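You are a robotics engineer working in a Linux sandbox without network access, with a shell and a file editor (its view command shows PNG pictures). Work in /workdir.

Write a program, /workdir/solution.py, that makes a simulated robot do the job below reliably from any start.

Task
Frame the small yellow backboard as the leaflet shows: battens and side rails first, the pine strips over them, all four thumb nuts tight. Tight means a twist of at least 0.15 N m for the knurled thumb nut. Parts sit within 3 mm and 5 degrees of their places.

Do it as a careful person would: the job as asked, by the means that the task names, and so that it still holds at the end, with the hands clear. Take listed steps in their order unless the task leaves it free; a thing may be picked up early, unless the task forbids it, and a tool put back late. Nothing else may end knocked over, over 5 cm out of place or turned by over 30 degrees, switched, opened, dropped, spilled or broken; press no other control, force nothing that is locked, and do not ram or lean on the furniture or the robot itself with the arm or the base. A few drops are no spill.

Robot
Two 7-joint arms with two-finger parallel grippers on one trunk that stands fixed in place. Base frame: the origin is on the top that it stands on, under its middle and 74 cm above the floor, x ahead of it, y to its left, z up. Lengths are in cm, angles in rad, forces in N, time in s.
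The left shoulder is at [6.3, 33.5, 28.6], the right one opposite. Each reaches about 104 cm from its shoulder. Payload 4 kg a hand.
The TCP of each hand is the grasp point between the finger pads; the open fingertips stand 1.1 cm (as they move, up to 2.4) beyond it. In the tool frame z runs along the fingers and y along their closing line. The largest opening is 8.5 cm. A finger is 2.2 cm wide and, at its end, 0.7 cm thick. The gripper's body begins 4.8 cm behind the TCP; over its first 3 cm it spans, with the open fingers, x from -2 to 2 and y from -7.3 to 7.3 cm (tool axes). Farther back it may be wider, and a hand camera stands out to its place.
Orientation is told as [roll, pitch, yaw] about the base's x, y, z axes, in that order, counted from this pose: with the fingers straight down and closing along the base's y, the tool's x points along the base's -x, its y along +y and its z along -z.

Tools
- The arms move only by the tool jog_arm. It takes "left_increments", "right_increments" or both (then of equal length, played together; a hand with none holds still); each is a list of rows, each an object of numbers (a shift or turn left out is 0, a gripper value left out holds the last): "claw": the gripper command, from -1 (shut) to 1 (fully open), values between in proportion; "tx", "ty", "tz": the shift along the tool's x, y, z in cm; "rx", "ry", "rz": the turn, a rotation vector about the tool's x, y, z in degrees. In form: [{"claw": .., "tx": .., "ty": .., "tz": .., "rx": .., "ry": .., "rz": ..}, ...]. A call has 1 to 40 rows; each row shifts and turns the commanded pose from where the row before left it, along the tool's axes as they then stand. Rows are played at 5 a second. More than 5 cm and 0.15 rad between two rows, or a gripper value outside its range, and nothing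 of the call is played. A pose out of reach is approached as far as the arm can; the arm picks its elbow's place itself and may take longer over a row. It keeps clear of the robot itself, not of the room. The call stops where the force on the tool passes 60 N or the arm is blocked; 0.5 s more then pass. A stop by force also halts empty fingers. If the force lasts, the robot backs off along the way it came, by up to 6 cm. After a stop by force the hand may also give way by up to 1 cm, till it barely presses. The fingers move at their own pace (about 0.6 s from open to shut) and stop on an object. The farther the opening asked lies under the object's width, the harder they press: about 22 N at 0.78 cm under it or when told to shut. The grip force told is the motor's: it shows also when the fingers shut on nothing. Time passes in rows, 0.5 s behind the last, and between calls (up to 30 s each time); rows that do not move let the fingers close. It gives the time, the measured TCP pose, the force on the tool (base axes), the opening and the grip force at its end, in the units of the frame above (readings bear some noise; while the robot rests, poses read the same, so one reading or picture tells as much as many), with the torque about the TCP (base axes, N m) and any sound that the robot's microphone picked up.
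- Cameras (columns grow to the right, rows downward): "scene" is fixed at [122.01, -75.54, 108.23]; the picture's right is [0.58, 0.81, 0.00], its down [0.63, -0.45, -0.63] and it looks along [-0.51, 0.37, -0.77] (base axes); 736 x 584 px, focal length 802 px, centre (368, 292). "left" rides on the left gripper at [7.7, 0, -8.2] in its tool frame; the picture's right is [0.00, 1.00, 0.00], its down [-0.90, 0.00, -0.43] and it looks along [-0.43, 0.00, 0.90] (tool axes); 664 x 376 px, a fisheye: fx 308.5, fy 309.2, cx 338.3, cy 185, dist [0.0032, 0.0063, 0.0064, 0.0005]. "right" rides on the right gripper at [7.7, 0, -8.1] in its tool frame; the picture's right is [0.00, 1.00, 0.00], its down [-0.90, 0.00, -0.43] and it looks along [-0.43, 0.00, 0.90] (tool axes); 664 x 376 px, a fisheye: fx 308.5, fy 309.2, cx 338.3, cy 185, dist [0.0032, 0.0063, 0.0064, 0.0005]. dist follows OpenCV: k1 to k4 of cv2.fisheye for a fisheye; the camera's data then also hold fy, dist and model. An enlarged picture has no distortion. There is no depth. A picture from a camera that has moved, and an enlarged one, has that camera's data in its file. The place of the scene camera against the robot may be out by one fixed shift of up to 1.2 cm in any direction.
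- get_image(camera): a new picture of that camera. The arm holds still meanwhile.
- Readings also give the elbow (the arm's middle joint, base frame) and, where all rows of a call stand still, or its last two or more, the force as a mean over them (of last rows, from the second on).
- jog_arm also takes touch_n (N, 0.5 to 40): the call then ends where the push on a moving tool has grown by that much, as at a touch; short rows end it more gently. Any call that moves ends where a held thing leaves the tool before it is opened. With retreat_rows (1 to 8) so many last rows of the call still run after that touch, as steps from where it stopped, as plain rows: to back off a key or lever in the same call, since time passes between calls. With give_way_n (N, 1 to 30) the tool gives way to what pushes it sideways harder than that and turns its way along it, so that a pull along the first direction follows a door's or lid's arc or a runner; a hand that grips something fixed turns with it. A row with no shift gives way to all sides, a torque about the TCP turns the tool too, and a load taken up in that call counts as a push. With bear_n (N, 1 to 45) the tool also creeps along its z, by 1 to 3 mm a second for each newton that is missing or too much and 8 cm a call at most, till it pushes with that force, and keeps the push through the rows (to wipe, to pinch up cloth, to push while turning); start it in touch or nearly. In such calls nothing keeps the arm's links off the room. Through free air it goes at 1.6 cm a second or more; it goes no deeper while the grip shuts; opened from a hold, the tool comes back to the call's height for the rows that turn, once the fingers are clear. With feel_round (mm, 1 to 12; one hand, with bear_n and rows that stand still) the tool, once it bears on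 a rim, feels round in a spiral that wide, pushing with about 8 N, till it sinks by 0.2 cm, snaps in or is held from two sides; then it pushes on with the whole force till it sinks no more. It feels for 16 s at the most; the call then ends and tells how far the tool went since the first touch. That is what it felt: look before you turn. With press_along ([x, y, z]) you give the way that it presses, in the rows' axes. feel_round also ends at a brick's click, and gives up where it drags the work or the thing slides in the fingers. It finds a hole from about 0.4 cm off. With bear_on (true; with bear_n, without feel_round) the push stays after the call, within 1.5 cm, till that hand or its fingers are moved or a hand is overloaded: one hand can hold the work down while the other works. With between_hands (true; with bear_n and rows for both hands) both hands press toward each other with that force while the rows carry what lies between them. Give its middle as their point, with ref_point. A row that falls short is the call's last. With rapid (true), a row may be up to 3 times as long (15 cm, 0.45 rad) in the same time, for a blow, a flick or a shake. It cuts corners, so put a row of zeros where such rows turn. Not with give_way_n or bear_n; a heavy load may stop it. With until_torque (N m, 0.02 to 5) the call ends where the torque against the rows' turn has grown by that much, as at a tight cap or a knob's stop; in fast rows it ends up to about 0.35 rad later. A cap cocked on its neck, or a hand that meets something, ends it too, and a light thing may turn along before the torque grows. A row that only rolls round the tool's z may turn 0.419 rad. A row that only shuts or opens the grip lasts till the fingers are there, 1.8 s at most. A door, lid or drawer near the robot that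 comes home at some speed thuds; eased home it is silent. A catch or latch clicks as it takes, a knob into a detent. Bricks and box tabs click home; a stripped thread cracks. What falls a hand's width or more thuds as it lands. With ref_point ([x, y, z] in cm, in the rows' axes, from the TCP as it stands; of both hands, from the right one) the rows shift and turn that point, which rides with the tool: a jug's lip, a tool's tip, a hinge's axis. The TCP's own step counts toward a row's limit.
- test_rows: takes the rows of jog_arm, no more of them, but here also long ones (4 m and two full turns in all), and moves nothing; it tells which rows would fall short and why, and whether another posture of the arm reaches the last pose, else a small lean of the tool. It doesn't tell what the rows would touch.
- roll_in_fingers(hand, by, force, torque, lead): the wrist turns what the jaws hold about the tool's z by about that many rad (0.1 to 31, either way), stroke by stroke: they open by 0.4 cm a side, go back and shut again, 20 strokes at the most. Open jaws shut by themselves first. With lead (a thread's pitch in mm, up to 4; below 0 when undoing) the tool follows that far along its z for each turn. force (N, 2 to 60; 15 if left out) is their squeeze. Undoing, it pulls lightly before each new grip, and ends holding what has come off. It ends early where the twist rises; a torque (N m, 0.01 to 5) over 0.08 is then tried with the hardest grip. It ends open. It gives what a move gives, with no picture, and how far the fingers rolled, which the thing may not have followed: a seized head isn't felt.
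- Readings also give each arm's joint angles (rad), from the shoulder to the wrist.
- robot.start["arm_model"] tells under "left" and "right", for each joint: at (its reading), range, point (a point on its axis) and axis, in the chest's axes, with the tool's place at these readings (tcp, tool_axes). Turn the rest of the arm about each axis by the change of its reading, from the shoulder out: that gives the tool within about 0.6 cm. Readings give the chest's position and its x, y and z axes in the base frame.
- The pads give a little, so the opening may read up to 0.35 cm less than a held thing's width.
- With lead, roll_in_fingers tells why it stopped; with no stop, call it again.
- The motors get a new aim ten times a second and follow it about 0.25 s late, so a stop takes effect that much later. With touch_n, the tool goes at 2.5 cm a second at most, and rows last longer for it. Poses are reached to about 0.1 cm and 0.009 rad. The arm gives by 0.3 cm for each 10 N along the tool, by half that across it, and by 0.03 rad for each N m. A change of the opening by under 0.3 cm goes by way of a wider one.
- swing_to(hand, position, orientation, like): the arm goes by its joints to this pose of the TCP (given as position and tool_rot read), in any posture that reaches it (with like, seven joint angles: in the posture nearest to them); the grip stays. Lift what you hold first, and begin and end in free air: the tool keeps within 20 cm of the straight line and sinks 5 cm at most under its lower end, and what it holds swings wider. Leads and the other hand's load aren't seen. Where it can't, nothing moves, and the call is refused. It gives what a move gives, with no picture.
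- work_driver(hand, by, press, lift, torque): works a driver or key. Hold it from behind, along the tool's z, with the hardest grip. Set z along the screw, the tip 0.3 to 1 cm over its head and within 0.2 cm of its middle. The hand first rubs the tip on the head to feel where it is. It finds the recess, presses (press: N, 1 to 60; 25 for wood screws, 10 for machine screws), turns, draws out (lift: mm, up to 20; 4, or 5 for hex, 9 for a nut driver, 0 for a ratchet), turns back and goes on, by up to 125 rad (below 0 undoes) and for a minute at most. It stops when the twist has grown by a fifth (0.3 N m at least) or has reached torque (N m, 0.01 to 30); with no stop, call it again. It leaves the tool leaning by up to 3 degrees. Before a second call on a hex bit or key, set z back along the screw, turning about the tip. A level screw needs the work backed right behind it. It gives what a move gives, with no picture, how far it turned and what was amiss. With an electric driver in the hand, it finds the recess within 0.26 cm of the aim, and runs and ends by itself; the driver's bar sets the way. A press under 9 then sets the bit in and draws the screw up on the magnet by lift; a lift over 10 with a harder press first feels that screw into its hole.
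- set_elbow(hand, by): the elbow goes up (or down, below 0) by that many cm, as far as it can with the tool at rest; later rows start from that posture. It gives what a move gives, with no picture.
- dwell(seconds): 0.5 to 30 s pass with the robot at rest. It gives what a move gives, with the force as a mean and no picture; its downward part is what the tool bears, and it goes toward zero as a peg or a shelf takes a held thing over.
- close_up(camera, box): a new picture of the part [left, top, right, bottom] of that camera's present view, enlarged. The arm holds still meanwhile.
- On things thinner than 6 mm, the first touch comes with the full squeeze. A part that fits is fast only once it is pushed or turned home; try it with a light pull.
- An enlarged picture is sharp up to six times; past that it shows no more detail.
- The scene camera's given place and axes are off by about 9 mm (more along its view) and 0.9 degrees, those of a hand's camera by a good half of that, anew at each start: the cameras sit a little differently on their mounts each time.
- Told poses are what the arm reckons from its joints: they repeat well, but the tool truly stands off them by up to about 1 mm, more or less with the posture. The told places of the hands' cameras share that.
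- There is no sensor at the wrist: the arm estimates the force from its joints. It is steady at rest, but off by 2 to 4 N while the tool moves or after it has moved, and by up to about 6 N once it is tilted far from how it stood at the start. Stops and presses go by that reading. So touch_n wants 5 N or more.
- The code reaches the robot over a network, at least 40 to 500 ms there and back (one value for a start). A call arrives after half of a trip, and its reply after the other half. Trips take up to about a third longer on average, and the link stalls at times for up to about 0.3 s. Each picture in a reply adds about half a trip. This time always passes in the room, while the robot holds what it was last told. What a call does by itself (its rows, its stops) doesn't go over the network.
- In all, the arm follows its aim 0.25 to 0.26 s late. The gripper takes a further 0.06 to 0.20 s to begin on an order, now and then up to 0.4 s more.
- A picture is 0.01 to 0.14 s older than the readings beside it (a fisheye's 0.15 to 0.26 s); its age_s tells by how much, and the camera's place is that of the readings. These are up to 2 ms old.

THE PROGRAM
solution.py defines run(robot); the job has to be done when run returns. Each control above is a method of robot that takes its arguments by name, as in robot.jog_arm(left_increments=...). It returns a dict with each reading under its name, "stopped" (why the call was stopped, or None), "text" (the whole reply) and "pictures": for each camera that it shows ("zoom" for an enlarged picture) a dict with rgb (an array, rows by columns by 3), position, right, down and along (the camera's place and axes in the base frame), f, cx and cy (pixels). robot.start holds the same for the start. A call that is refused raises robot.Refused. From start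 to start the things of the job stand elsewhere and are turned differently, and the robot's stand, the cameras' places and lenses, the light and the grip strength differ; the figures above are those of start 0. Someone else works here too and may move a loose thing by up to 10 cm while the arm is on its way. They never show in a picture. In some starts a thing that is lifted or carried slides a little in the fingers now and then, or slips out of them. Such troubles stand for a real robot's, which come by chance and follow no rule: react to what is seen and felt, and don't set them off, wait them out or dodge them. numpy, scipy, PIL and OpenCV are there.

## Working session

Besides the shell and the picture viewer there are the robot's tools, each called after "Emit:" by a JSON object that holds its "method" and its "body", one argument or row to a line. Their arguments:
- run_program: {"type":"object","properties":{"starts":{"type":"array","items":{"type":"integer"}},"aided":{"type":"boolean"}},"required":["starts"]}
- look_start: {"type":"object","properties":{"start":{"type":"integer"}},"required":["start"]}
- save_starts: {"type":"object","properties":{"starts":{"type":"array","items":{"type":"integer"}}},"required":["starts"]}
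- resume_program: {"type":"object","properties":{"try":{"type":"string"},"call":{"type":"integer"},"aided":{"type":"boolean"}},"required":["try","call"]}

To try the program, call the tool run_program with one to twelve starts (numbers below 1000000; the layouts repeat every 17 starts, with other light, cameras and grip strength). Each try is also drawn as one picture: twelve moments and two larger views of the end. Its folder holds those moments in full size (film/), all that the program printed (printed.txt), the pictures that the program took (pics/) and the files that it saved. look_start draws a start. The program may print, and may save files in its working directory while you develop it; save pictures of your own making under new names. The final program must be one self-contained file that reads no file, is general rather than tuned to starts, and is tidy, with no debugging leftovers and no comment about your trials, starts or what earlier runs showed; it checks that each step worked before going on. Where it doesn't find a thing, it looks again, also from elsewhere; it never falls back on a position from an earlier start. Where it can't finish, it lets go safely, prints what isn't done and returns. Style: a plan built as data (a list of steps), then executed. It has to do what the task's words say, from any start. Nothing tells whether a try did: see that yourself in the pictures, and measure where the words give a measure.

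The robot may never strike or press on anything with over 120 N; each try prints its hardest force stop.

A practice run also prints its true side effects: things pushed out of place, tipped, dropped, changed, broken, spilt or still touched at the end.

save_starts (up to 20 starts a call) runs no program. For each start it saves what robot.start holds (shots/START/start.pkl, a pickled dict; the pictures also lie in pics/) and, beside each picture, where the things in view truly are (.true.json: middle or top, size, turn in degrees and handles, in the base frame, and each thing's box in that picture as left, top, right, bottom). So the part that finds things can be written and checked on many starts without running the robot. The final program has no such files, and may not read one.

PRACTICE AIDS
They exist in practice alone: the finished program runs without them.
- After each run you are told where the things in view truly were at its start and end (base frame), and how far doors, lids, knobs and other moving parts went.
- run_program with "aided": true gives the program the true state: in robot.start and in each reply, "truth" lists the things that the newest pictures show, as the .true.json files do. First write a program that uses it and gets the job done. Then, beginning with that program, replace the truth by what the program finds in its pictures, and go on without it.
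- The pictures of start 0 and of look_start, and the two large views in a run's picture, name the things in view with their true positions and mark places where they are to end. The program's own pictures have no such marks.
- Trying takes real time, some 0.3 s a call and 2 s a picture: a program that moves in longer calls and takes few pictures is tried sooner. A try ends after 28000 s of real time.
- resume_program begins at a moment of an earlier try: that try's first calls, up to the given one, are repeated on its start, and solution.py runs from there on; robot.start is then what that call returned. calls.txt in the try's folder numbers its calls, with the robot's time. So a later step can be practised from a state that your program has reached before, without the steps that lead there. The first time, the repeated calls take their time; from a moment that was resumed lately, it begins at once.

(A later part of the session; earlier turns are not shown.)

```bash
cd /workdir; cat src/a_head.py src/d_find.py
```

```text
"""Frames the yellow backboard: battens, side rails, pine strips, then the four thumb nuts.

The right hand does the work and its camera does the looking.  Every thing is found by fitting
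the edges of its shape to pictures.  Lengths are in cm, angles in degrees unless said otherwise,
and a pose is a 4 x 4 matrix in the base frame.
"""
import contextlib
import copy
import functools
import itertools
from collections import namedtuple

import cv2
import numpy as np
from scipy.spatial.transform import Rotation

cv2.setNumThreads(1)

# ---------------------------------------------------------------- the kit and the plan

Kind = namedtuple('Kind', 'size dowel_holes stud_holes')
KINDS = {
    'batten': Kind((28.0, 2.4, 1.8), 6.0, 12.8),
    'side rail': Kind((15.1, 2.4, 1.8), 4.0, None),
    'short strip': Kind((20.0, 2.4, 1.2), 4.0, 8.8),
    'long strip': Kind((23.1, 2.4, 1.2), 6.0, None),
    'nut': Kind((2.52, 2.52, 1.2), None, None),
}
BACKBOARD_SIZE = (28.0, 20.0, 0.9)
WORK_BOARD_SIZE = (80.0, 32.0, 0.9)
DOWEL_TOP, STUD_TOP = 2.9, 4.15     # over the backboard's face

# The steps in the leaflet's order.  Each names what is done to a part, and the middle and the turn
# of the part's place in the frame of the backboard's face.
Step = namedtuple('Step', 'action kind x y z turn')
CORNERS = [(x, y) for y in (8.8, -8.8) for x in (-12.8, 12.8)]
PLAN = (
    [Step('fit', 'batten', 0.0, y, 0.9, 0) for y in (8.8, -8.8)]
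    + [Step('fit', 'side rail', x, 0.0, 0.9, 90) for x in (-12.8, 12.8)]
    + [Step('fit', 'short strip', x, 0.0, 2.4, 90) for x in (-12.8, 12.8)]
    + [Step('fit', 'long strip', 0.0, y, 2.4, 0) for y in (8.8, -8.8)]
    + [Step('fit', 'nut', x, y, 3.6, 0) for x, y in CORNERS]
    + [Step('tighten', 'nut', x, y, 3.6, 0) for x, y in CORNERS]
)


# ---------------------------------------------------------------- poses

def frame(rotation=None, place=(0, 0, 0)):
    pose = np.eye(4)
    if rotation is not None:
        pose[:3, :3] = rotation
    pose[:3, 3] = place
    return pose


def shift(x=0.0, y=0.0, z=0.0):
    return frame(place=(x, y, z))


def turn(axis, degrees):
    pose = np.eye(4)
    a, b = {'x': (1, 2), 'y': (2, 0), 'z': (0, 1)}[axis]
    cos, sin = np.cos(np.radians(degrees)), np.sin(np.radians(degrees))
    pose[a, a], pose[a, b], pose[b, a], pose[b, b] = cos, -sin, sin, cos
    return pose


def invert(pose):
    return np.linalg.inv(pose)


def apply(pose, points):
    return np.asarray(points) @ pose[:3, :3].T + pose[:3, 3]


def from_twist(twist):
    """The pose of a shift and a rotation vector (rad)."""
    return frame(cv2.Rodrigues(np.array(twist[3:], float))[0], twist[:3])


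def to_twist(pose):
    return np.r_[pose[:3, 3], Rotation.from_matrix(pose[:3, :3]).as_rotvec()]


def heading(pose):
    return np.degrees(np.arctan2(pose[1, 0], pose[0, 0]))


def tilt(pose):
    """The angle between the pose's z axis and the vertical, whichever end is up."""
    return np.degrees(np.arccos(min(1.0, abs(pose[2, 2]))))


def nearest_twin(pose, other):
    """The pose, or the same turned half round its z axis, whichever is nearer to the other."""
    return pose if pose[:3, 0] @ other[:3, 0] >= 0 else pose @ turn('z', 180)


def norm(vector):
    return float(np.linalg.norm(vector))


# ---------------------------------------------------------------- finding things

CORNER, EXTENT, CELL = np.array([-8.0, -42.0]), (126, 48), 0.1     # the part of the table that is searched
FOUND, LIKELY, SURE = 0.5, 0.6, 0.75
FACE = WORK_BOARD_SIZE[2] + BACKBOARD_SIZE[2]


def ring(image, radius):
    """The image read at ten places round each of its pixels."""
    angles = np.arange(10) * np.pi / 5
    return (np.roll(image, (round(radius / CELL * np.cos(a)), round(radius / CELL * np.sin(a))), (0, 1))
            for a in angles)


def peaks(image, least, radius, most):
    """Value, column and row of the highest local maxima."""
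    rows, columns = np.nonzero((image >= least) & (image == cv2.dilate(image, np.ones((2 * radius + 1,) * 2))))
    return sorted(zip(image[rows, columns], columns, rows), reverse=True)[:most]


class Chart:
    """A view redrawn from straight above, as if all that it shows lay at one height."""

    def __init__(self, view, height):
        self.view, self.height, self.floor = view, height, height - 1.8
        size = (round(EXTENT[0] / CELL), round(EXTENT[1] / CELL))
        cells = np.stack(np.meshgrid(np.arange(EXTENT[0]), np.arange(EXTENT[1])), -1).reshape(-1, 2)
        shown = view.shows(np.c_[CORNER + cells + 0.5, np.full(len(cells), height)])
        self.shown = cv2.resize(shown.reshape(EXTENT[::-1]).astype(np.float32), size)
        lens = np.array([[view.focal, 0, view.centre[0]], [0, view.focal, view.centre[1]], [0, 0, 1]])
        plane = np.array([[CELL, 0, CORNER[0]], [0, CELL, CORNER[1]], [0, 0, height], [0, 0, 1]])
        self.tone = cv2.warpPerspective(view.tone(), lens @ invert(view.pose)[:3] @ plane, size,
                                        flags=cv2.INTER_LINEAR | cv2.WARP_INVERSE_MAP,
                                        borderMode=cv2.BORDER_REPLICATE)
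        grey = cv2.GaussianBlur(cv2.transform(self.tone, np.full((1, 3), 1 / 3)), (0, 0), 1.2)
        self.holes = (functools.reduce(np.minimum, ring(grey, 0.8)) - grey) * self.shown

    def point(self, spot, height):
        """Where the sight line through a spot of the chart is at this height."""
        eye = self.view.pose[:3, 3]
        ray = np.r_[spot, self.height] - eye
        return eye + ray * (height - eye[2]) / ray[2]

    def is_free(self, spot, boxes):
        return not covered(self.point(spot, self.height - 0.6)[None], self.view, boxes)

    def lines(self):
        """At half the resolution: edge strength, its two parts by doubled angle, and dark holes."""
        smooth = cv2.GaussianBlur(self.tone, (0, 0), 1.0)
        dx, dy = (cv2.Sobel(smooth, -1, *order, scale=0.25) for order in ((1, 0), (0, 1)))
        thin = cv2.Canny((1000 * dx).astype(np.int16), (1000 * dy).astype(np.int16), 15, 25, L2gradient=True)
        xx, yy, xy = (cv2.transform(product, np.ones((1, 3))) for product in (dx * dx, dy * dy, dx * dy))
        gain = 4.5 * self.shown * (thin > 0) / (xx + yy + 0.065 ** 2)
        maps = cv2.GaussianBlur(cv2.merge([gain * (xx + yy), gain * (xx - yy), gain * 2 * xy]), (0, 0), 1.8)
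        holes = cv2.dilate(np.clip(self.holes / 0.25, 0, 1), np.ones((5, 5)))
        return np.dstack([maps, holes])[::2, ::2]

    def nut_spots(self):
        """Small brass-coloured patches, and dark holes in anything yellowish or bright."""
        yellow = cv2.GaussianBlur(self.tone[..., 1] - self.tone[..., 2], (0, 0), 5)
        around = np.array(list(ring(yellow, 2.3)), np.float16)
        around.partition(-3, axis=0)
        patches = (yellow - around[-3]) * self.shown
        bright = cv2.GaussianBlur(self.tone[..., 1], (0, 0), 5) > np.log(225)
        holes = self.holes * ((yellow > 0.35) | bright)
        return [(is_hole, CORNER + CELL * np.array(spot[1:]))
                for is_hole, spots in ((True, peaks(holes, 0.2, 8, 30)), (False, peaks(patches, 0.12, 12, 10)))
                for spot in spots]


def rectangles(lines, templates, most):
    """For each (length, width, hole offsets): the best few (score, middle, heading) in the lines."""
    cell = 2 * CELL
    left, top, width, height = cv2.boundingRect((lines[..., 0] > 0.1).astype(np.uint8))
    half = np.array([width, height]) / 2 + 10
    found = [[] for _ in templates]
    for angle in np.arange(0, 180, 1.5):
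        axes = turn('z', angle)[:2, :2]
        size = (2 * np.abs(axes.T) @ half).astype(int)
        back = np.c_[axes, (left + width / 2, top + height / 2) - axes @ size / 2]
        strength, cos, sin, holes = cv2.split(
            cv2.warpAffine(lines, back, tuple(size), flags=cv2.INTER_LINEAR | cv2.WARP_INVERSE_MAP))
        aligned = cv2.addWeighted(cos, 2.5 * np.cos(np.radians(2 * angle)), sin, 2.5 * np.sin(np.radians(2 * angle)), 0)
        sides, ends = (np.clip(part - 1.5 * strength, 0, 1) for part in (-aligned, aligned))
        best = cv2.blur(sides, (70, 1)).max(axis=1)
        for hits, (length, breadth, offsets) in zip(found, templates):
            gap, reach = round(breadth / cell), round(length / 2 / cell)
            rows = np.nonzero(best[gap:] * best[:-gap] > 0.2)[0]
            if len(rows) == 0:
                continue
            first, second = (cv2.blur(sides[rows + step], (2 * reach + 1, 1)) for step in (0, gap))
            end = np.mean([ends[rows + round(share * gap)] for share in np.linspace(0.15, 0.85, 7)], axis=0)
            end = cv2.dilate(end, np.ones((1, 3)))
            terms = [np.sqrt(np.abs(first * second))] * 2 + [(np.roll(end, reach, 1) + np.roll(end, -reach, 1)) / 2]
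            if offsets:
                terms.append(np.mean([np.roll(holes[rows + gap // 2], round(x / cell), 1) for x in offsets], axis=0))
            hits += [(score, CORNER + cell * (back @ (x, rows[y] + gap / 2, 1)), angle)
                     for score, x, y in peaks(np.mean(terms, axis=0), 0.4, 1, 3 * most)]
    return [distinct(hits, most) for hits in found]


def distinct(hits, most):
    kept = []
    for hit in sorted(hits, key=lambda hit: -hit[0]):
        if len(kept) < most and all(norm(hit[1] - other[1]) > 1.0 for other in kept):
            kept.append(hit)
    return kept


def find_backboard(view, shape, heights):
    """The backboard, if the view shows its outline at one of the heights."""
    best = Thing('backboard', shape, np.eye(4))
    for height in heights:
        chart = Chart(view, height)
        for _, middle, angle in rectangles(chart.lines(), [(*BACKBOARD_SIZE[:2], ())], 3)[0]:
            board = Thing('backboard', shape, shift(*chart.point(middle, height)[:2], FACE) @ turn('z', angle))
            if fit(board, [view], COARSE, np.array([2, 2, 0.7, 0.015, 0.015, 0.2])) > best.score:
                best = board
    return best if best.score > FOUND else None


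def agree(sightings, mount):
    """Fits the camera's mount so that all sightings of the backboard agree, and returns the board."""
    first = sightings[0][1]
    prior = shift(*first.place[:2], FACE) @ turn('z', heading(first.pose))
    board, matches = Thing('backboard', BACKBOARD, prior), []
    for view, seen in sightings:
        seen.pose = nearest_twin(seen.pose, prior)
        matches.append((view, view.match(seen, 0.15)))
    for reach in (2.0, 0.5):
        adjust([(board, matches, prior, LEVEL)], reach, mount)
    return board


def find_work_board(views, others):
    """The rectangle of the work board's size that is greyest within its rim."""
    lines, warmth, shown = None, 0.0, 1e-6
    for chart in (Chart(view, WORK_BOARD_SIZE[2]) for view in views):
        own = chart.lines()
        lines = own if lines is None else np.where(own[..., :1] > lines[..., :1], own, lines)
        warmth += (chart.tone[..., 0] - chart.tone[..., 2]) * chart.shown
        shown += chart.shown
    warmth /= shown
    rim = np.linspace(-1, 1, 20)[:, None] * (0, WORK_BOARD_SIZE[1] / 2, 0)

    def contrast(pose):
        inner, outer = (
            cv2.remap(warmth, np.float32([(apply(pose, rim + (end * (WORK_BOARD_SIZE[0] / 2 + step), 0, 0))[:, :2]
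                                           - CORNER) / CELL for end in (-1, 1)]), None, cv2.INTER_LINEAR)
            for step in (-0.8, 0.8))
        return np.median(outer - inner, axis=1).min()

    poses = [shift(*middle, WORK_BOARD_SIZE[2]) @ turn('z', angle) @ shift(x)
             for _, middle, angle in rectangles(lines, [(*WORK_BOARD_SIZE[:2], ())], 2)[0]
             for x in np.arange(-30, 30, 0.5)]
    boards = [Thing('work board', WORK_BOARD, pose) for pose in sorted(poses, key=contrast)[-3:]]
    boards = [board for board in boards if fit(board, views, COARSE, LEVEL, others) > 0.6 * FOUND]
    return max(boards, key=lambda board: board.score, default=None)


Guess = namedtuple('Guess', 'score kind chart middle heading roll')


def outline_guesses(chart, kinds):
    """Bars that lie flat or on their sides, wherever the chart has such a rectangle."""
    templates, cases = [], []
    for name in kinds:
        kind = KINDS[name]
        length, width, height = kind.size
        offsets = [sign * x for x in (kind.dowel_holes, kind.stud_holes) if x for sign in (-1, 1)]
        templates += [(length, width, offsets), (length, height, ())]
        cases += [(name, 0), (name, 90)]
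    return [Guess(score - roll / 600, name, chart, middle, angle, roll)
            for (name, roll), hits in zip(cases, rectangles(chart.lines(), templates, 6))
            for score, middle, angle in hits]


def hole_guesses(chart, kinds, taken):
    """Bars wherever two dark spots outside the taken boxes lie as far apart as their dowel holes."""
    spots = [(value, CORNER + CELL * np.array(spot)) for value, *spot in peaks(chart.holes, 0.1, 8, 50)]
    spots = [(value, spot) for value, spot in spots if chart.is_free(spot, taken)]
    return [Guess(0.3 + min(first, second), name, chart, (a + b) / 2, np.degrees(np.arctan2(*(b - a)[::-1])), 0)
            for (first, a), (second, b) in itertools.combinations(spots, 2) for name in kinds
            if abs(norm(b - a) / (2 * KINDS[name].dowel_holes) - 1.01) < 0.07]


def guessed_bar(guess, roll, aside=0.0):
    """The bar, rolled so far, whose upper face has its middle where the guess has it."""
    _, width, height = KINDS[guess.kind].size
    stance = turn('z', guess.heading) @ shift(y=aside) @ turn('x', roll)
    face = stance[:3, 1] * width / 2 if roll == 90 else stance[:3, 2] * height / 2
    middle = guess.chart.point(guess.middle, guess.chart.floor + 2 * face[2]) - face
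    return Thing(guess.kind, SHAPES[guess.kind], frame(place=middle) @ stance)


def best_bar(guess, thorough, views, others):
    stances = [(guess.roll, 0)]
    if thorough:
        stances = [(roll, 0) for roll in (0, -25, 25, -60, 60)] + [(90, y) for y in (-1.4, -0.7, 0, 0.7, 1.4)]
    tries = [guessed_bar(guess, roll, aside) for roll, aside in stances]
    for bar in tries:
        fit(bar, [guess.chart.view], COARSE[:5], LOOSE, others)
    bar = max(tries, key=lambda bar: bar.score)
    if bar.score > 0.6 * FOUND:
        fit(bar, views, COARSE[2:], LOOSE, others)
    return bar


def best_nut(chart, spot, is_hole, views, others):
    """The nut that fits best at a spot of a chart: flat either way up, leaning, or on its rim."""
    stances = [(0, 0), (180, 0)] + [(lean, angle) for lean in (45, 90) for angle in range(0, 360, 45)]
    freedom, tries = np.array([0.7, 0.7, 0.7, 0.3, 0.3, 0.01]), []
    for lean, angle in stances:
        stance = turn('z', angle) @ turn('x', lean)
        face = 0.6 * is_hole * stance[:3, 2] * np.sign(stance[:3, 2] @ (chart.view.pose[:3, 3] - (*spot, 0)))
        nut = Thing('nut', SHAPES['nut'], frame(place=chart.point(spot, chart.floor + 0.8 + face[2]) - face) @ stance)
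        fit(nut, [chart.view], COARSE[2:5], freedom, others)
        tries.append(nut)
        if lean == 180 and max(nut.score for nut in tries) > SURE + 0.05:
            break
    tries = sorted(tries, key=lambda nut: -nut.score)[:4]
    for nut in tries:
        fit(nut, views, COARSE[1:], freedom, others)
    return max(tries, key=lambda nut: nut.score)


def covered(points, view, boxes):
    """Whether the view shows most of the points in or behind the boxes, or, if low, in front of them."""
    eye = view.pose[:3, 3]
    ends = np.where(points[:, 2:] > 3.3, points[:, 2:] - 0.2, 0)
    return Boxes(boxes).hide(eye, eye + (points - eye) * (eye[2] - ends) / (eye[2] - points[:, 2:])).mean() > 0.45


def find_parts(views, wanted, known, backboard, heights):
    """Finds the wanted kinds of parts, each as often as it is listed, apart from the known ones.

    Their tops are sought at about the given heights.  Doubtful finds are taken last.
    """
    taken = [box for part in known for box in part.boxes()] + backboard.boxes()[1:]
    wanted, candidates, found = list(wanted), [], []

    def is_new(part, view):
        return part.kind in wanted and not covered(apply(part.pose, part.shape.core), view, taken)

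    def is_plain(part):
        core = apply(part.pose, part.shape.core)
        return -0.2 < part.place[2] < 9 and np.any([view.shows(core) for view in views], axis=0).mean() > 0.6

    def consider(part, view, least):
        if part.score > least and is_new(part, view) and is_plain(part):
            wanted.remove(part.kind)
            found.append(part)
            taken.extend(part.boxes())
        elif (part, view) not in candidates:
            candidates.append((part, view))

    def reconsider(least):
        for part, view in sorted(candidates, key=lambda pair: -pair[0].score):
            if part not in found:
                consider(part, view, least)

    def kinds():
        return sorted(set(wanted) - {'nut'})

    def seek_bars(charts):
        guesses = [guess for chart in charts if kinds() for guess in outline_guesses(chart, kinds())]
        for thorough in (False, True):
            if thorough:
                guesses += [guess for chart in charts if kinds() for guess in hole_guesses(chart, kinds(), taken)]
            tried = 0
            for guess in sorted(guesses, key=lambda guess: -guess.score):
                if tried < 30 and is_new(guessed_bar(guess, guess.roll), guess.chart.view):
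                    bar = best_bar(guess, thorough, views, taken)
                    tried += bar.score < SURE
                    consider(bar, guess.chart.view, SURE if thorough or tilt(bar.pose) < 30 else 1)

    def seek_nuts(charts):
        spots = [(is_hole, spot, chart) for chart in charts if 'nut' in wanted for is_hole, spot in chart.nut_spots()]
        for is_hole, spot, chart in sorted(spots, key=lambda entry: entry[0]):
            if 'nut' in wanted and chart.is_free(spot, taken):
                consider(best_nut(chart, spot, is_hole, views, taken), chart.view, SURE)

    for height in heights:
        charts = [Chart(view, height) for view in views if wanted]
        for seek in (seek_bars, seek_nuts):
            seek(charts)
            reconsider(LIKELY)
        charts.clear()
    reconsider(FOUND)
    return found
```

```bash
cd /workdir; cat src/c_vision.py src/e_arm.py
```

```text
# ---------------------------------------------------------------- fitting shapes to pictures

Match = namedtuple('Match', 'points seen normals targets weights sorts')
LOOSE = np.array([1.0, 1.0, 1.0, 0.3, 0.3, 0.3])
LEVEL = np.array([3.0, 3.0, 0.02, 0.002, 0.002, 0.3])
STEADY = np.array([0.05, 0.05, 0.05, 0.002, 0.002, 0.002])
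MOUNT_ERROR = np.array([0.6, 0.6, 0.6, 0.015, 0.015, 0.015])
COARSE, FINE = (0.8, 0.6, 0.4, 0.25, 0.15, 0.1), (0.3, 0.2, 0.1, 0.06)


class View:
    """An enlarged picture of the hand camera.  `mount` corrects the camera's told pose."""

    def __init__(self, picture, tool, opening, mount):
        left, _, right = np.linalg.svd(np.column_stack([picture[k] for k in ('right', 'down', 'along')]))
        self.told = frame(left @ right, picture['position'])
        self.mount, self.tool = mount, tool
        self.focal, self.centre = picture['f'], np.array([picture['cx'], picture['cy']]) - 0.5
        self.rgb = np.ascontiguousarray(picture['rgb'], np.uint8)
        self.gripper = [(tool @ pose, half + 0.12) for pose, half in gripper_boxes(opening)[:-2]]
        self.blurred = {}

    @property
    def pose(self):
        return self.told @ self.mount

    def tone(self):
        return cv2.LUT(self.rgb, np.log(np.arange(256, dtype=np.float32) + 30))

    def pixels(self, seen):
        return self.centre + self.focal * seen[:, :2] / np.maximum(seen[:, 2:], 0.1)

    def inside(self, pixels, margin):
        return ((pixels > margin) & (pixels < np.array(self.rgb.shape[1::-1]) - 1 - margin)).all(axis=1)

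    def shows(self, points, margin=5):
        points = np.atleast_2d(points)
        pixels = self.pixels(apply(invert(self.pose), points))
        return self.inside(pixels, margin) & ~Boxes(self.gripper).hide(self.pose[:3, 3], points)

    def sample(self, level, pixels):
        """The tone at the pixels, blurred over about `level` pixels; heavy blurs are kept smaller."""
        stride = max(1, level // 2)
        if level not in self.blurred:
            blurred = cv2.GaussianBlur(self.tone(), (0, 0), 0.7 * level)
            self.blurred[level] = np.uint16(1e4 * blurred[::stride, ::stride])
        return np.float32(1e-4) * cv2.remap(self.blurred[level], np.float32(pixels / stride), None, cv2.INTER_LINEAR,
                                            borderMode=cv2.BORDER_REPLICATE)

    def match(self, thing, reach, others=()):
        """Seeks an edge in the picture within reach of each visible edge point of the thing."""
        camera = self.pose
        points, tangents, sorts = thing.shape.outline(apply(invert(thing.pose), camera[:3, 3]))
        relative = invert(camera) @ thing.pose
        seen = apply(relative, points)
        pixels = self.pixels(seen)
        along = self.pixels(apply(relative, points + 0.01 * tangents)) - pixels
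        length = np.linalg.norm(along, axis=1) + 1e-9
        keep = (seen[:, 2] > 2) & self.inside(pixels, 4) & (length * seen[:, 2] > 0.002 * self.focal)
        if keep.any():
            keep[keep] = ~Boxes(self.gripper + thing.boxes() + list(others)).hide(
                camera[:3, 3], apply(thing.pose, points[keep]))
        if keep.sum() < 6:
            return None
        points, seen, pixels, sorts = points[keep], seen[keep], pixels[keep], sorts[keep]
        along = along[keep] / length[keep, None]
        normals = np.c_[-along[:, 1], along[:, 0]]
        span = np.maximum(2.0, reach * self.focal / seen[:, 2])
        span[sorts == HOLE] = np.minimum(span, 0.4 * self.focal / seen[:, 2])[sorts == HOLE]
        level = int(2 ** np.clip(np.round(np.log2(np.median(span) / 6)), 0, 4))
        steps = np.linspace(-1, 1, 25)
        grid = pixels[:, None] + (steps * span[:, None])[..., None] * normals[:, None]
        across, lengthwise = (
            np.linalg.norm(self.sample(level, grid + level * d[:, None])
                           - self.sample(level, grid - level * d[:, None]), axis=2)
            for d in (normals, along))
        contrast = across - 0.6 * lengthwise
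        before, here, after = across[:, :-2], across[:, 1:-1], across[:, 2:]
        firm = np.clip(contrast[:, 1:-1], 0, None) * ((here > before) & (here >= after))
        best = (np.sqrt(firm) * np.exp(-0.7 * steps[1:-1] ** 2)).argmax(axis=1)
        before, here, after, firm = (a[np.arange(len(best)), best] for a in (before, here, after, firm))
        finer = np.clip(0.5 * (after - before) / np.maximum(2 * here - before - after, 1e-6), -0.5, 0.5)
        offsets = (steps[best + 1] + finer / 12) * span
        weights = firm ** 2 / (firm ** 2 + 0.07 ** 2)
        return Match(points, seen, normals, pixels + offsets[:, None] * normals, weights, sorts)

    def errors(self, match, pose):
        """How far (cm) each matched point lies off its edge, and how that grows as it moves."""
        seen = apply(invert(self.pose) @ pose, match.points)
        depth = match.seen[:, 2]
        errors = ((self.pixels(seen) - match.targets) * match.normals).sum(1) * depth / self.focal
        slopes = np.c_[match.normals, -(match.normals * seen[:, :2]).sum(1) / seen[:, 2]]
        return errors, slopes, seen


def adjust(entries, reach, mount=None):
    """Least-squares steps that bring things, and the mount if given, to their matched edges.

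    An entry holds a thing, its (view, match) pairs, its expected pose and its freedom about that.
    """
    for _ in range(2):
        strength = np.concatenate([freedom for *_, freedom in entries] + [MOUNT_ERROR]) ** -2.0
        drift = [to_twist(invert(prior) @ thing.pose) for thing, _, prior, _ in entries]
        drift.append(np.zeros(6) if mount is None else to_twist(mount))
        matrix, vector = np.diag(strength), strength * np.concatenate(drift)
        for i, (thing, matches, _, _) in enumerate(entries):
            columns = np.r_[6 * i:6 * i + 6, -6:0]
            for view, match in matches:
                if match is None:
                    continue
                errors, slopes, seen = view.errors(match, thing.pose)
                own = slopes @ (invert(view.pose) @ thing.pose)[:3, :3]
                camera = -np.c_[slopes, np.cross(seen, slopes)] * (mount is not None)
                rows = np.c_[own, np.cross(match.points, own), camera]
                noise = np.maximum(0.5 * reach, 0.7 * seen[:, 2] / view.focal)
                weights = match.weights / (noise ** 2 + 2 * errors ** 2) / 2
                matrix[np.ix_(columns, columns)] += rows.T @ (weights[:, None] * rows)
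                vector[columns] += rows.T @ (weights * errors)
        steps = -np.linalg.solve(matrix, vector).reshape(-1, 6)
        for (thing, *_), step in zip(entries, steps):
            thing.pose = thing.pose @ from_twist(step)
        if mount is not None:
            mount[:] = mount @ from_twist(steps[-1])


def fit(thing, views, reaches, freedom=LOOSE, others=()):
    """Moves the thing until its edges meet those in the views, and returns its score.

    `freedom` tells how far it may be expected to be from where it began, in its own axes.
    """
    prior = thing.pose
    for reach in reaches:
        adjust([(thing, [(view, view.match(thing, reach, others)) for view in views], prior, freedom)], reach)
    return rate(thing, views, others)


def fit_mount(things, views, mount):
    """Refines the camera's mount together with level things that several views show."""
    priors = [thing.pose for thing in things]
    for reach in (0.5, *FINE):
        adjust([(thing, [(view, view.match(thing, reach)) for view in views], prior, LEVEL)
                for thing, prior in zip(things, priors)], reach, mount)


def support(thing, views, others=()):
    """For each sort of edge: the share that the views bear out, and how many points they show."""
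    found, shown = np.zeros(4), np.zeros(4)
    for view in views:
        match = view.match(thing, 0.15, others)
        if match is not None:
            errors = view.errors(match, thing.pose)[0]
            close = np.exp(-(errors / (0.05 + 1.0 * match.seen[:, 2] / view.focal)) ** 2)
            found += np.bincount(match.sorts, match.weights * close, 4)
            shown += np.bincount(match.sorts, minlength=4)
    return found / np.maximum(shown, 1), shown


def rate(thing, views, others=()):
    """Scores a thing from 0 to 1; every sort of edge has to be there, and enough of it in view."""
    shares, shown = support(thing, views, others)
    weights = np.minimum(shown / (30, 7, 12, 20), 1)
    mean = np.exp((weights * np.log(shares + 0.02)).sum() / max(weights.sum(), 1e-9))
    thing.score = float(mean * min(1.0, weights.sum() / 1.8))
    return thing.score


# ---------------------------------------------------------------- the right arm

DOWN = turn('y', 180)
SHOULDER, HAND_LENGTH = np.array([6.0, -33.0, 28.6]), 31.0
NEAREST, FARTHEST = 25.0, 72.8      # from the shoulder to the wrist
CAMERA = np.array([7.7, 0.0, -8.2])
WIDE_OPEN, TIP = 8.5, finger_reach(0)
WIDE, TALL, CLOSE = (188, 0, 488, 260), (200, 0, 476, 340), (268, 130, 408, 310)    # parts of the picture


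class Setback(Exception):
    """An attempt has failed, and another may follow."""


FAILURES = (Setback, ValueError, cv2.error)     # a fit that breaks down fails the attempt too


def tool_pose(place, yaw, lean=0.0, roll=0.0):
    return frame(place=place) @ turn('z', yaw) @ turn('y', lean) @ turn('x', roll) @ DOWN


def posture(poses):
    """For tool poses: the wrist's range and bearing from the shoulder, the tool's height, its yaw
    from that bearing (0 to 360, as the last joint turns), its lean and roll, and the arm's span."""
    poses = np.reshape(poses, (-1, 4, 4))
    wrist = poses[:, :3, 3] - HAND_LENGTH * poses[:, :3, 2] - SHOULDER
    bearing = np.degrees(np.arctan2(wrist[:, 1], wrist[:, 0]))
    axes = poses @ DOWN
    yaw, lean, roll = np.degrees([np.arctan2(axes[:, 1, 0], axes[:, 0, 0]), np.arcsin(np.clip(-axes[:, 2, 0], -1, 1)),
                                  np.arctan2(axes[:, 2, 1], axes[:, 2, 2])])
    return np.c_[np.hypot(wrist[:, 0], wrist[:, 1]), bearing, poses[:, 2, 3], (yaw - bearing) % 360, lean, roll,
                 np.linalg.norm(wrist, axis=1)]


def in_reach(poses, margin=0.0):
    """Whether the arm gets to the poses with its wrist on its own side and its last joint free."""
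    radius, bearing, _, yaw, lean, roll, span = posture(poses).T
    aside = SHOULDER[1] + radius * np.sin(np.radians(bearing))
    return ((span > NEAREST + margin) & (span < FARTHEST - margin) & (aside < 2) & (abs(bearing - 10) < 85)
            & (abs(yaw - 180) < 150) & (lean > -35) & (lean < 73) & (abs(roll) < 52))


def drawn_in(pose):
    """The pose, shifted level toward the shoulder if it lies beyond reach."""
    radius, bearing, *_, span = posture(pose)[0]
    excess = max(0.0, span - FARTHEST) * span / radius
    return frame(place=-excess * turn('z', bearing)[:3, 0]) @ pose


def between(start, end, shares):
    """Poses on the way from one to another; the wrist goes straight but keeps off the shoulder."""
    radii, bearings, heights, yaws, leans, rolls, _ = posture([start, end]).T
    wrists = radii * np.exp(1j * np.radians(bearings))
    poses = []
    for share in shares:
        wrist, height, yaw, lean, roll = (first + share * (last - first)
                                          for first, last in (wrists, heights, yaws + bearings, leans, rolls))
        wrist *= max(1.0, min(*radii, 32.0) / abs(wrist))
        pose = tool_pose((0, 0, height), yaw, lean, roll)
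        pose[:2, 3] = SHOULDER[:2] + (wrist.real, wrist.imag) + HAND_LENGTH * pose[:2, 2]
        poses.append(pose)
    return poses


def stages(start, end):
    """Poses from one to another, close enough together to tell whether the way is clear."""
    count = 5 + norm(end[:3, 3] - start[:3, 3]) / 1.5 + abs(np.diff(posture([start, end])[:, 3])[0]) / 6
    return between(start, end, np.linspace(0, 1, int(count)))


def twists_through(poses):
    return np.array([to_twist(invert(a) @ b) for a, b in zip(poses, poses[1:])])


def rows_through(poses):
    """One row for each step from a pose to the next."""
    return [dict(zip(('tx', 'ty', 'tz', 'rx', 'ry', 'rz'), np.r_[twist[:3], np.degrees(twist[3:])].tolist()))
            for twist in twists_through(poses)]


def rows_between(start, end, step, swing=0.14):
    """Rows that ease in and out, none of them longer than `step` or turning more than `swing` rad."""
    count = 1
    while True:
        speeds = np.minimum(3, np.minimum(np.arange(count), np.arange(count)[::-1]) + 1)
        poses = between(start, end, np.r_[0, np.cumsum(speeds)] / speeds.sum())
        excess = (np.linalg.norm(twists_through(poses).reshape(-1, 2, 3), axis=2) / (step, swing)).max()
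        if excess <= 1:
            return rows_through(poses)
        count = max(count + 1, int(count * excess * 0.9))


def claw(opening):
    return float(np.clip(2 * opening / WIDE_OPEN - 1, -1, 1))


class Hand:
    """The right hand: its readings, its moves and its camera."""

    def __init__(self, robot):
        self.robot, self.readings = robot, dict(robot.start)
        self.mount = np.eye(4)
        self.holding = False

    def pose_of(self, side):
        rotation = Rotation.from_euler('xyz', self.readings[side + '_tool_rot']).as_matrix()
        return frame(rotation, self.readings[side + '_position']) @ DOWN

    @property
    def pose(self):
        return self.pose_of('right')

    @property
    def opening(self):
        return self.readings['right_opening']

    @property
    def joints(self):
        return self.readings['right_joint angles']

    @property
    def wrist_is_over(self):
        """Whether the wrist has gone over to its other side, where the last joint has little room."""
        return abs(self.joints[4]) > 2.0 and self.joints[5] < 0

    def ask(self, control, **arguments):
        try:
            return getattr(self.robot, control)(**arguments)
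        except self.robot.Refused as refusal:
            raise Setback(f'{control} was refused: {refusal}') from refusal

    def call(self, control, **arguments):
        """Runs a control; returns whether it ended at the touch or twist that was asked for."""
        reply = self.ask(control, **arguments)
        self.readings.update(reply)
        stopped = reply.get('stopped') or ''
        if 'left the tool' in stopped:
            if self.holding:
                self.holding = False
                raise Setback('the part slipped out of the fingers')
            return self.call(control, **arguments) if control != 'jog_arm' else False
        if stopped and 'asked' not in stopped and 'feel_round' not in arguments:
            raise Setback(stopped)
        return bool(stopped)

    def jog(self, rows, **options):
        return any(self.call('jog_arm', right_increments=rows[i:i + 40], **options) for i in range(0, len(rows), 40))

    def move(self, *poses, step=None, opening=None, **options):
        """Goes through the poses; returns whether a touch ended the move."""
        step = step or (2.5 if self.holding else 4.5)
        route = [self.pose, *poses]
        rows = [row for start, end in zip(route, route[1:]) for row in rows_between(start, end, step)]
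        if opening is not None:
            rows[0]['claw'] = claw(opening)
        return self.jog(rows, **options)

    def rise(self, height, step=1.5):
        self.move(shift(z=height) @ self.pose, step=step)

    def bear_down(self, force, rows, **options):
        self.jog([{}] * rows, bear_n=force, press_along=(-self.pose[2, :3]).tolist(), **options)

    def settle(self, goal, lever, tolerance=0.05):
        """Corrects the pose till points at the lever's length from the TCP are within tolerance."""
        for _ in range(5):
            error = to_twist(invert(self.pose) @ goal)
            if norm(error[:2]) + lever * abs(error[5]) < tolerance and abs(error[2]) < 0.15:
                break
            self.jog(rows_between(self.pose, goal, 1.0) + [{}])

    def can_follow(self, *poses):
        route = [self.pose, *poses]
        rows = [row for start, end in zip(route, route[1:]) for row in rows_between(start, end, 15, 0.7)]
        return 'fall short' not in self.ask('test_rows', right_increments=rows[:40])['text']

    def lift_elbow(self):
        """Brings the elbow back up if it has wandered aside."""
        if abs(self.joints[2]) > 0.6 and tilt(self.pose) < 25:
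            with contextlib.suppress(Setback):
                self.call('set_elbow', hand='right', by=15)

    def unwind(self):
        """Rolls the empty hand back till its last joint is well clear of its stop."""
        angle = np.degrees(min(0.0, self.joints[6] + 0.6))
        count = int(-angle / 20)
        if count:
            self.jog([{'rz': float(angle / (count + 1))}] * (count + 1))

    def set_opening(self, opening):
        self.jog([{'claw': claw(opening)}, {}])

    def pinch(self, drawing_back):
        """Shuts the fingers; drawing back meanwhile keeps their tips from going deeper."""
        rows = []
        if drawing_back:
            openings = np.linspace(self.opening, 2.9, int((self.opening - 2.9) / 0.45) + 1)
            steps = -np.diff([finger_reach(opening) for opening in openings], append=TIP)
            rows = [{'claw': claw(opening), 'tz': float(step)} for opening, step in zip(openings, steps)]
        self.jog(rows + [{'claw': -1.0}, {}])

    def let_go(self, opening):
        self.holding = False
        self.set_opening(opening)

    def look(self, box):
        self.jog([{}])
        picture = self.ask('close_up', camera='right', box=list(box))['pictures']['zoom']
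        return View(picture, self.pose, self.opening, self.mount)
```

View /workdir/runs/023_start1006/film.png

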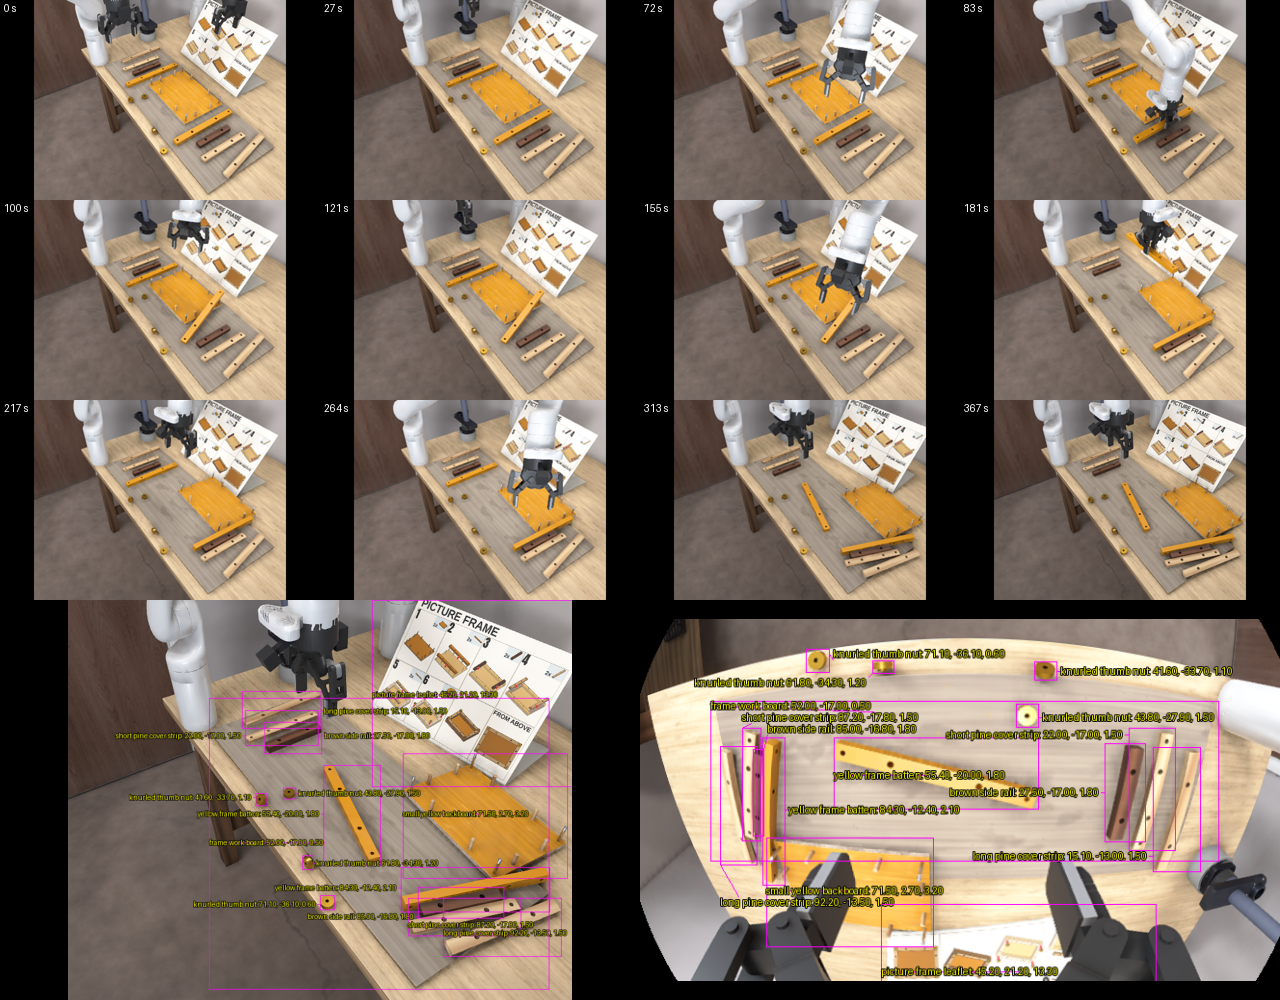

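```bash
cd /workdir/runs/023_start1006; ls . film pics | head -150; cat printed.txt | head -30; sed -n 25,110p calls.txt | cut -c1-220
```

```text
.:
calls.txt
film
film.png
pics
printed.txt
solution.py

film:
00_0s.png
01_27s.png
02_72s.png
03_83s.png
04_100s.png
05_121s.png
06_155s.png
07_181s.png
08_217s.png
09_264s.png
10_313s.png
11_367s.png

pics:
000_left.json
000_left.png
000_right.json
000_right.png
000_scene.json
000_scene.png
007_zoom.json
007_zoom.png
011_zoom.json
011_zoom.png
015_zoom.json
015_zoom.png
018_zoom.json
018_zoom.png
022_zoom.json
022_zoom.png
025_zoom.json
025_zoom.png
029_zoom.json
029_zoom.png
034_zoom.json
034_zoom.png
044_zoom.json
044_zoom.png
054_zoom.json
054_zoom.png
058_zoom.json
058_zoom.png
061_zoom.json
061_zoom.png
066_zoom.json
066_zoom.png
070_zoom.json
070_zoom.png
074_zoom.json
074_zoom.png
077_zoom.json
077_zoom.png
081_zoom.json
081_zoom.png
085_zoom.json
085_zoom.png
089_zoom.json
089_zoom.png
094_zoom.json
094_zoom.png
103_zoom.json
103_zoom.png
107_zoom.json
107_zoom.png
110_zoom.json
110_zoom.png
122_zoom.json
122_zoom.png
126_zoom.json
126_zoom.png
129_zoom.json
129_zoom.png
133_zoom.json
133_zoom.png
136_zoom.json
136_zoom.png
139_zoom.json
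139_zoom.png
143_zoom.json
143_zoom.png
146_zoom.json
146_zoom.png
149_zoom.json
149_zoom.png
152_zoom.json
152_zoom.png
157_zoom.json
157_zoom.png
165_zoom.json
165_zoom.png
169_zoom.json
169_zoom.png
172_zoom.json
172_zoom.png
183_zoom.json
183_zoom.png
189_zoom.json
189_zoom.png
194_zoom.json
194_zoom.png
200_zoom.json
200_zoom.png
205_zoom.json
205_zoom.png
211_zoom.json
211_zoom.png
216_zoom.json
216_zoom.png
fit batten: the part slipped out of the fingers
fit batten: the backboard was not found
fit batten: the backboard was not found
fit batten: the backboard was not found
fit batten: the backboard was not found
fit batten: the backboard was not found
fit batten: the backboard was not found
fit batten: the backboard was not found
fit batten: the backboard was not found
fit batten: the backboard was not found
Not done: fit batten, fit batten, fit side rail, fit side rail, fit short strip, fit short strip, fit long strip, fit long strip, fit nut, fit nut, fit nut, fit nut, tighten nut, tighten nut, tighten nut, tighten nut
25 71.9 s test_rows
26 74.4 s jog_arm
27 75.2 s jog_arm
28 75.3 s close_up
29 75.7 s test_rows
30 77.3 s jog_arm
31 79.5 s jog_arm
32 80.9 s jog_arm
33 83.2 s jog_arm
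34 84.2 s jog_arm
35 85.0 s jog_arm
36 85.1 s close_up
37 88.0 s jog_arm
38 89.4 s jog_arm
39 91.2 s jog_arm
40 93.6 s jog_arm
41 95.0 s swing_to
42 96.4 s jog_arm
43 97.2 s jog_arm
44 97.3 s close_up
45 99.5 s jog_arm
46 100.3 s jog_arm
47 100.4 s close_up
48 104.3 s jog_arm
49 105.1 s jog_arm
50 105.2 s close_up
51 107.5 s set_elbow
52 112.3 s jog_arm
53 113.2 s jog_arm
54 113.3 s close_up
55 116.8 s jog_arm
56 117.6 s jog_arm
57 117.7 s close_up
58 121.2 s jog_arm
59 122.0 s jog_arm
60 122.1 s close_up
61 124.5 s jog_arm
62 125.3 s jog_arm
63 125.4 s close_up
64 128.9 s jog_arm
65 129.8 s jog_arm
66 129.9 s close_up
67 131.7 s set_elbow
68 134.1 s jog_arm
69 134.9 s jog_arm
70 135.0 s close_up
71 137.7 s jog_arm
72 138.6 s jog_arm
73 138.7 s close_up
74 154.9 s test_rows
75 158.3 s jog_arm
76 159.1 s jog_arm
77 159.2 s close_up
78 159.6 s test_rows
79 161.1 s jog_arm
80 163.2 s jog_arm
81 164.4 s jog_arm
82 166.6 s jog_arm
83 167.6 s jog_arm
84 168.4 s jog_arm
85 168.5 s close_up
86 172.1 s jog_arm
87 172.8 s jog_arm
88 173.0 s close_up
89 175.7 s jog_arm
90 176.5 s jog_arm
91 176.6 s close_up
92 181.2 s test_rows
93 184.8 s jog_arm
94 187.1 s jog_arm
95 188.5 s jog_arm
96 190.9 s jog_arm
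97 196.6 s jog_arm
98 197.8 s swing_to
99 199.2 s jog_arm
100 200.0 s jog_arm
101 200.1 s close_up
102 205.9 s jog_arm
103 206.7 s jog_arm
104 206.8 s close_up
105 210.7 s jog_arm
106 211.4 s jog_arm
107 211.6 s close_up
108 216.0 s jog_arm
109 216.8 s jog_arm
110 216.9 s close_up
```

```bash
cd /workdir; cat dev/mont.py; P=runs/023_start1006/pics; python3 dev/mont.py dev/m0.png 4 0.55 $P/044_zoom.png $P/054_zoom.png $P/061_zoom.png $P/077_zoom.png $P/089_zoom.png $P/094_zoom.png $P/103_zoom.png $P/107_zoom.png $P/110_zoom.png $P/122_zoom.png $P/126_zoom.png $P/133_zoom.png; cat dev/t18.py dev/t19.py dev/off.py
```

```text
import sys
from PIL import Image
def mont(files,out,cols=2,scale=1.0):
    ims=[Image.open(f).convert('RGB') if isinstance(f,str) else Image.fromarray(f) for f in files]
    ims=[i.resize((int(i.width*scale),int(i.height*scale)),Image.LANCZOS) for i in ims]
    rows=[ims[i:i+cols] for i in range(0,len(ims),cols)]
    W=max(sum(i.width for i in r) for r in rows);H=sum(max(i.height for i in r) for r in rows)
    M=Image.new('RGB',(W,H));y=0
    for r in rows:
        x=0
        for i in r: M.paste(i,(x,y));x+=i.width
        y+=max(i.height for i in r)
    M.save(out)
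if __name__=='__main__':
    mont(sys.argv[4:],sys.argv[1],int(sys.argv[2]),float(sys.argv[3]))
from t1 import *
import resource,re
def rss(): return resource.getrusage(resource.RUSAGE_SELF).ru_maxrss//1024
def pics(run):
    out=[]
    for f in sorted(glob.glob(f'/workdir/runs/{run}/pics/*_zoom.json')):
        d=json.load(open(f)); d['rgb']=cv2.imread(f[:-4]+'png')[...,::-1].copy(); out.append(d)
    return out
def view_of(d,opening=8.5):
    R_=np.column_stack([d['right'],d['down'],d['along']]); C=np.column_stack([(0,1,0),(-.9,0,-.43),(-.43,0,.9)]); u,_,v=np.linalg.svd(R_@C.T); R_=u@v
    return View(d,frame(R_,np.array(d['position'])-R_@CAMERA),opening,np.eye(4))
if __name__=='__main__':
    print('import',rss()); j=mk(); j.hand.q=[view_of(d) for d in pics(sys.argv[1])[:7]]; print('views',rss())
    for n in ('find_backboard','find_work_board','find_parts'):
        def w(f=getattr(core,n),n=n):
            def g(*a): r=f(*a); print(n,rss()); return r
            return g
        setattr(core,n,w())
    t=time.time(); j.survey(0); print(time.time()-t,rss(),j.missing()); print('\n'.join(D(p) for p in j.loose))
from t18 import *
V=[view_of(d) for d in pics(sys.argv[1])[:7]]; j=mk()
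for v in V: v.mount=j.hand.mount
j.calibrate(V); print(to_twist(j.hand.mount).round(3),D(j.board))
print([round(rate(Thing('b',BACKBOARD,j.board.pose),[v]),2) for v in V])
for k,c,y,t in truth(273):
    if k in KINDS:
        p=Thing(k,SHAPES[k],frame(place=c)@turn('z',y)); fit(p,V,COARSE[2:],LOOSE); o=[]
        for v in V:
            q=Thing(k,SHAPES[k],p.pose); s=rate(q,[v]); s2=fit(q,[v],COARSE[2:],LEVEL)
            o.append(f'{s:.2f}>{s2:.2f}{(q.place-p.place)[:2].round(2)}' if s2>.3 else '-')
        print(D(p)[:50],*o)
import sys,pickle,json,time,numpy as np,cv2
sys.path.insert(0,'/workdir/dev')
from core import *
import core
from mont import mont
SIGNS = np.array(list(itertools.product((-1, 1), repeat=3)))
DOWN_=np.diag([-1.,1,-1])
def toolpose(s,h='right'): return frame(Rotation.from_euler('xyz',s[h+'_tool_rot']).as_matrix()@DOWN_,s[h+'_position'])
def load(run,mount=None):
    mount=np.eye(4) if mount is None else mount
    L=pickle.load(open(run+'/log.pkl','rb'))
    V=[]
    for l in L:
        if l['cam']=='right' and l['box'] is not None:
            v=View(l['pic'],toolpose(l['state']),l['state']['right_opening'],mount); v.rgb=l['pic']['rgb']; V.append(v)
    return V,mount
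NM={'small yellow backboard':'backboard','yellow frame batten':'batten','brown side rail':'side rail','short pine cover strip':'short strip','long pine cover strip':'long strip','knurled thumb nut':'nut','picture frame leaflet':'leaf','frame work board':'work'}
def truth(start):
    t=json.load(open(f'/workdir/shots/{start%17}/pics/000_scene.true.json'))['things']
    return [(NM[x['name']],np.array(x['centre']),x['yaw'],x['tilt']) for x in t]
def draw(v,things,scale=1,others=(),boxes=False):
    im=cv2.resize(v.rgb,None,fx=scale,fy=scale,interpolation=cv2.INTER_CUBIC)
    for t in things:
        m=v.match(t,0.15,others)
        if m is None: continue
        for p,w in zip(v.pixels(m.seen),m.weights):
            cv2.circle(im,(int((p[0]+.5)*scale),int((p[1]+.5)*scale)),1,(0,0,255) if w>.4 else (255,0,0),-1)
    if boxes:
        for T,h in v.gripper:
            P=v.pixels(apply(invert(v.pose)@T,SIGNS*h))*scale
            for i in range(8):
                for j in (1,2,4):
                    if not i&j and abs(P[[i,i|j]]).max()<5000: cv2.line(im,tuple(P[i].astype(int)),tuple(P[i|j].astype(int)),(0,255,0),1)
    return im
STARTS=[17,19,20,21,22,24,26,28,29,30,31,32]
def loadv(run):
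    L=pickle.load(open(f'/workdir/runs/{run}/views.pkl','rb')); V=[]
    class Lazy(list):
        def __getitem__(s,i):
            l=list.__getitem__(s,i)
            pic=dict(l['pic'],rgb=cv2.imdecode(l['pic']['rgb'],1)[...,::-1].copy())
            v=View(pic,l['tool'],l['opening'],l['mount'].copy()); v.rgb=pic['rgb']; v.call=l['call']; v.opening=l['opening']; return v
    return Lazy(L)
```

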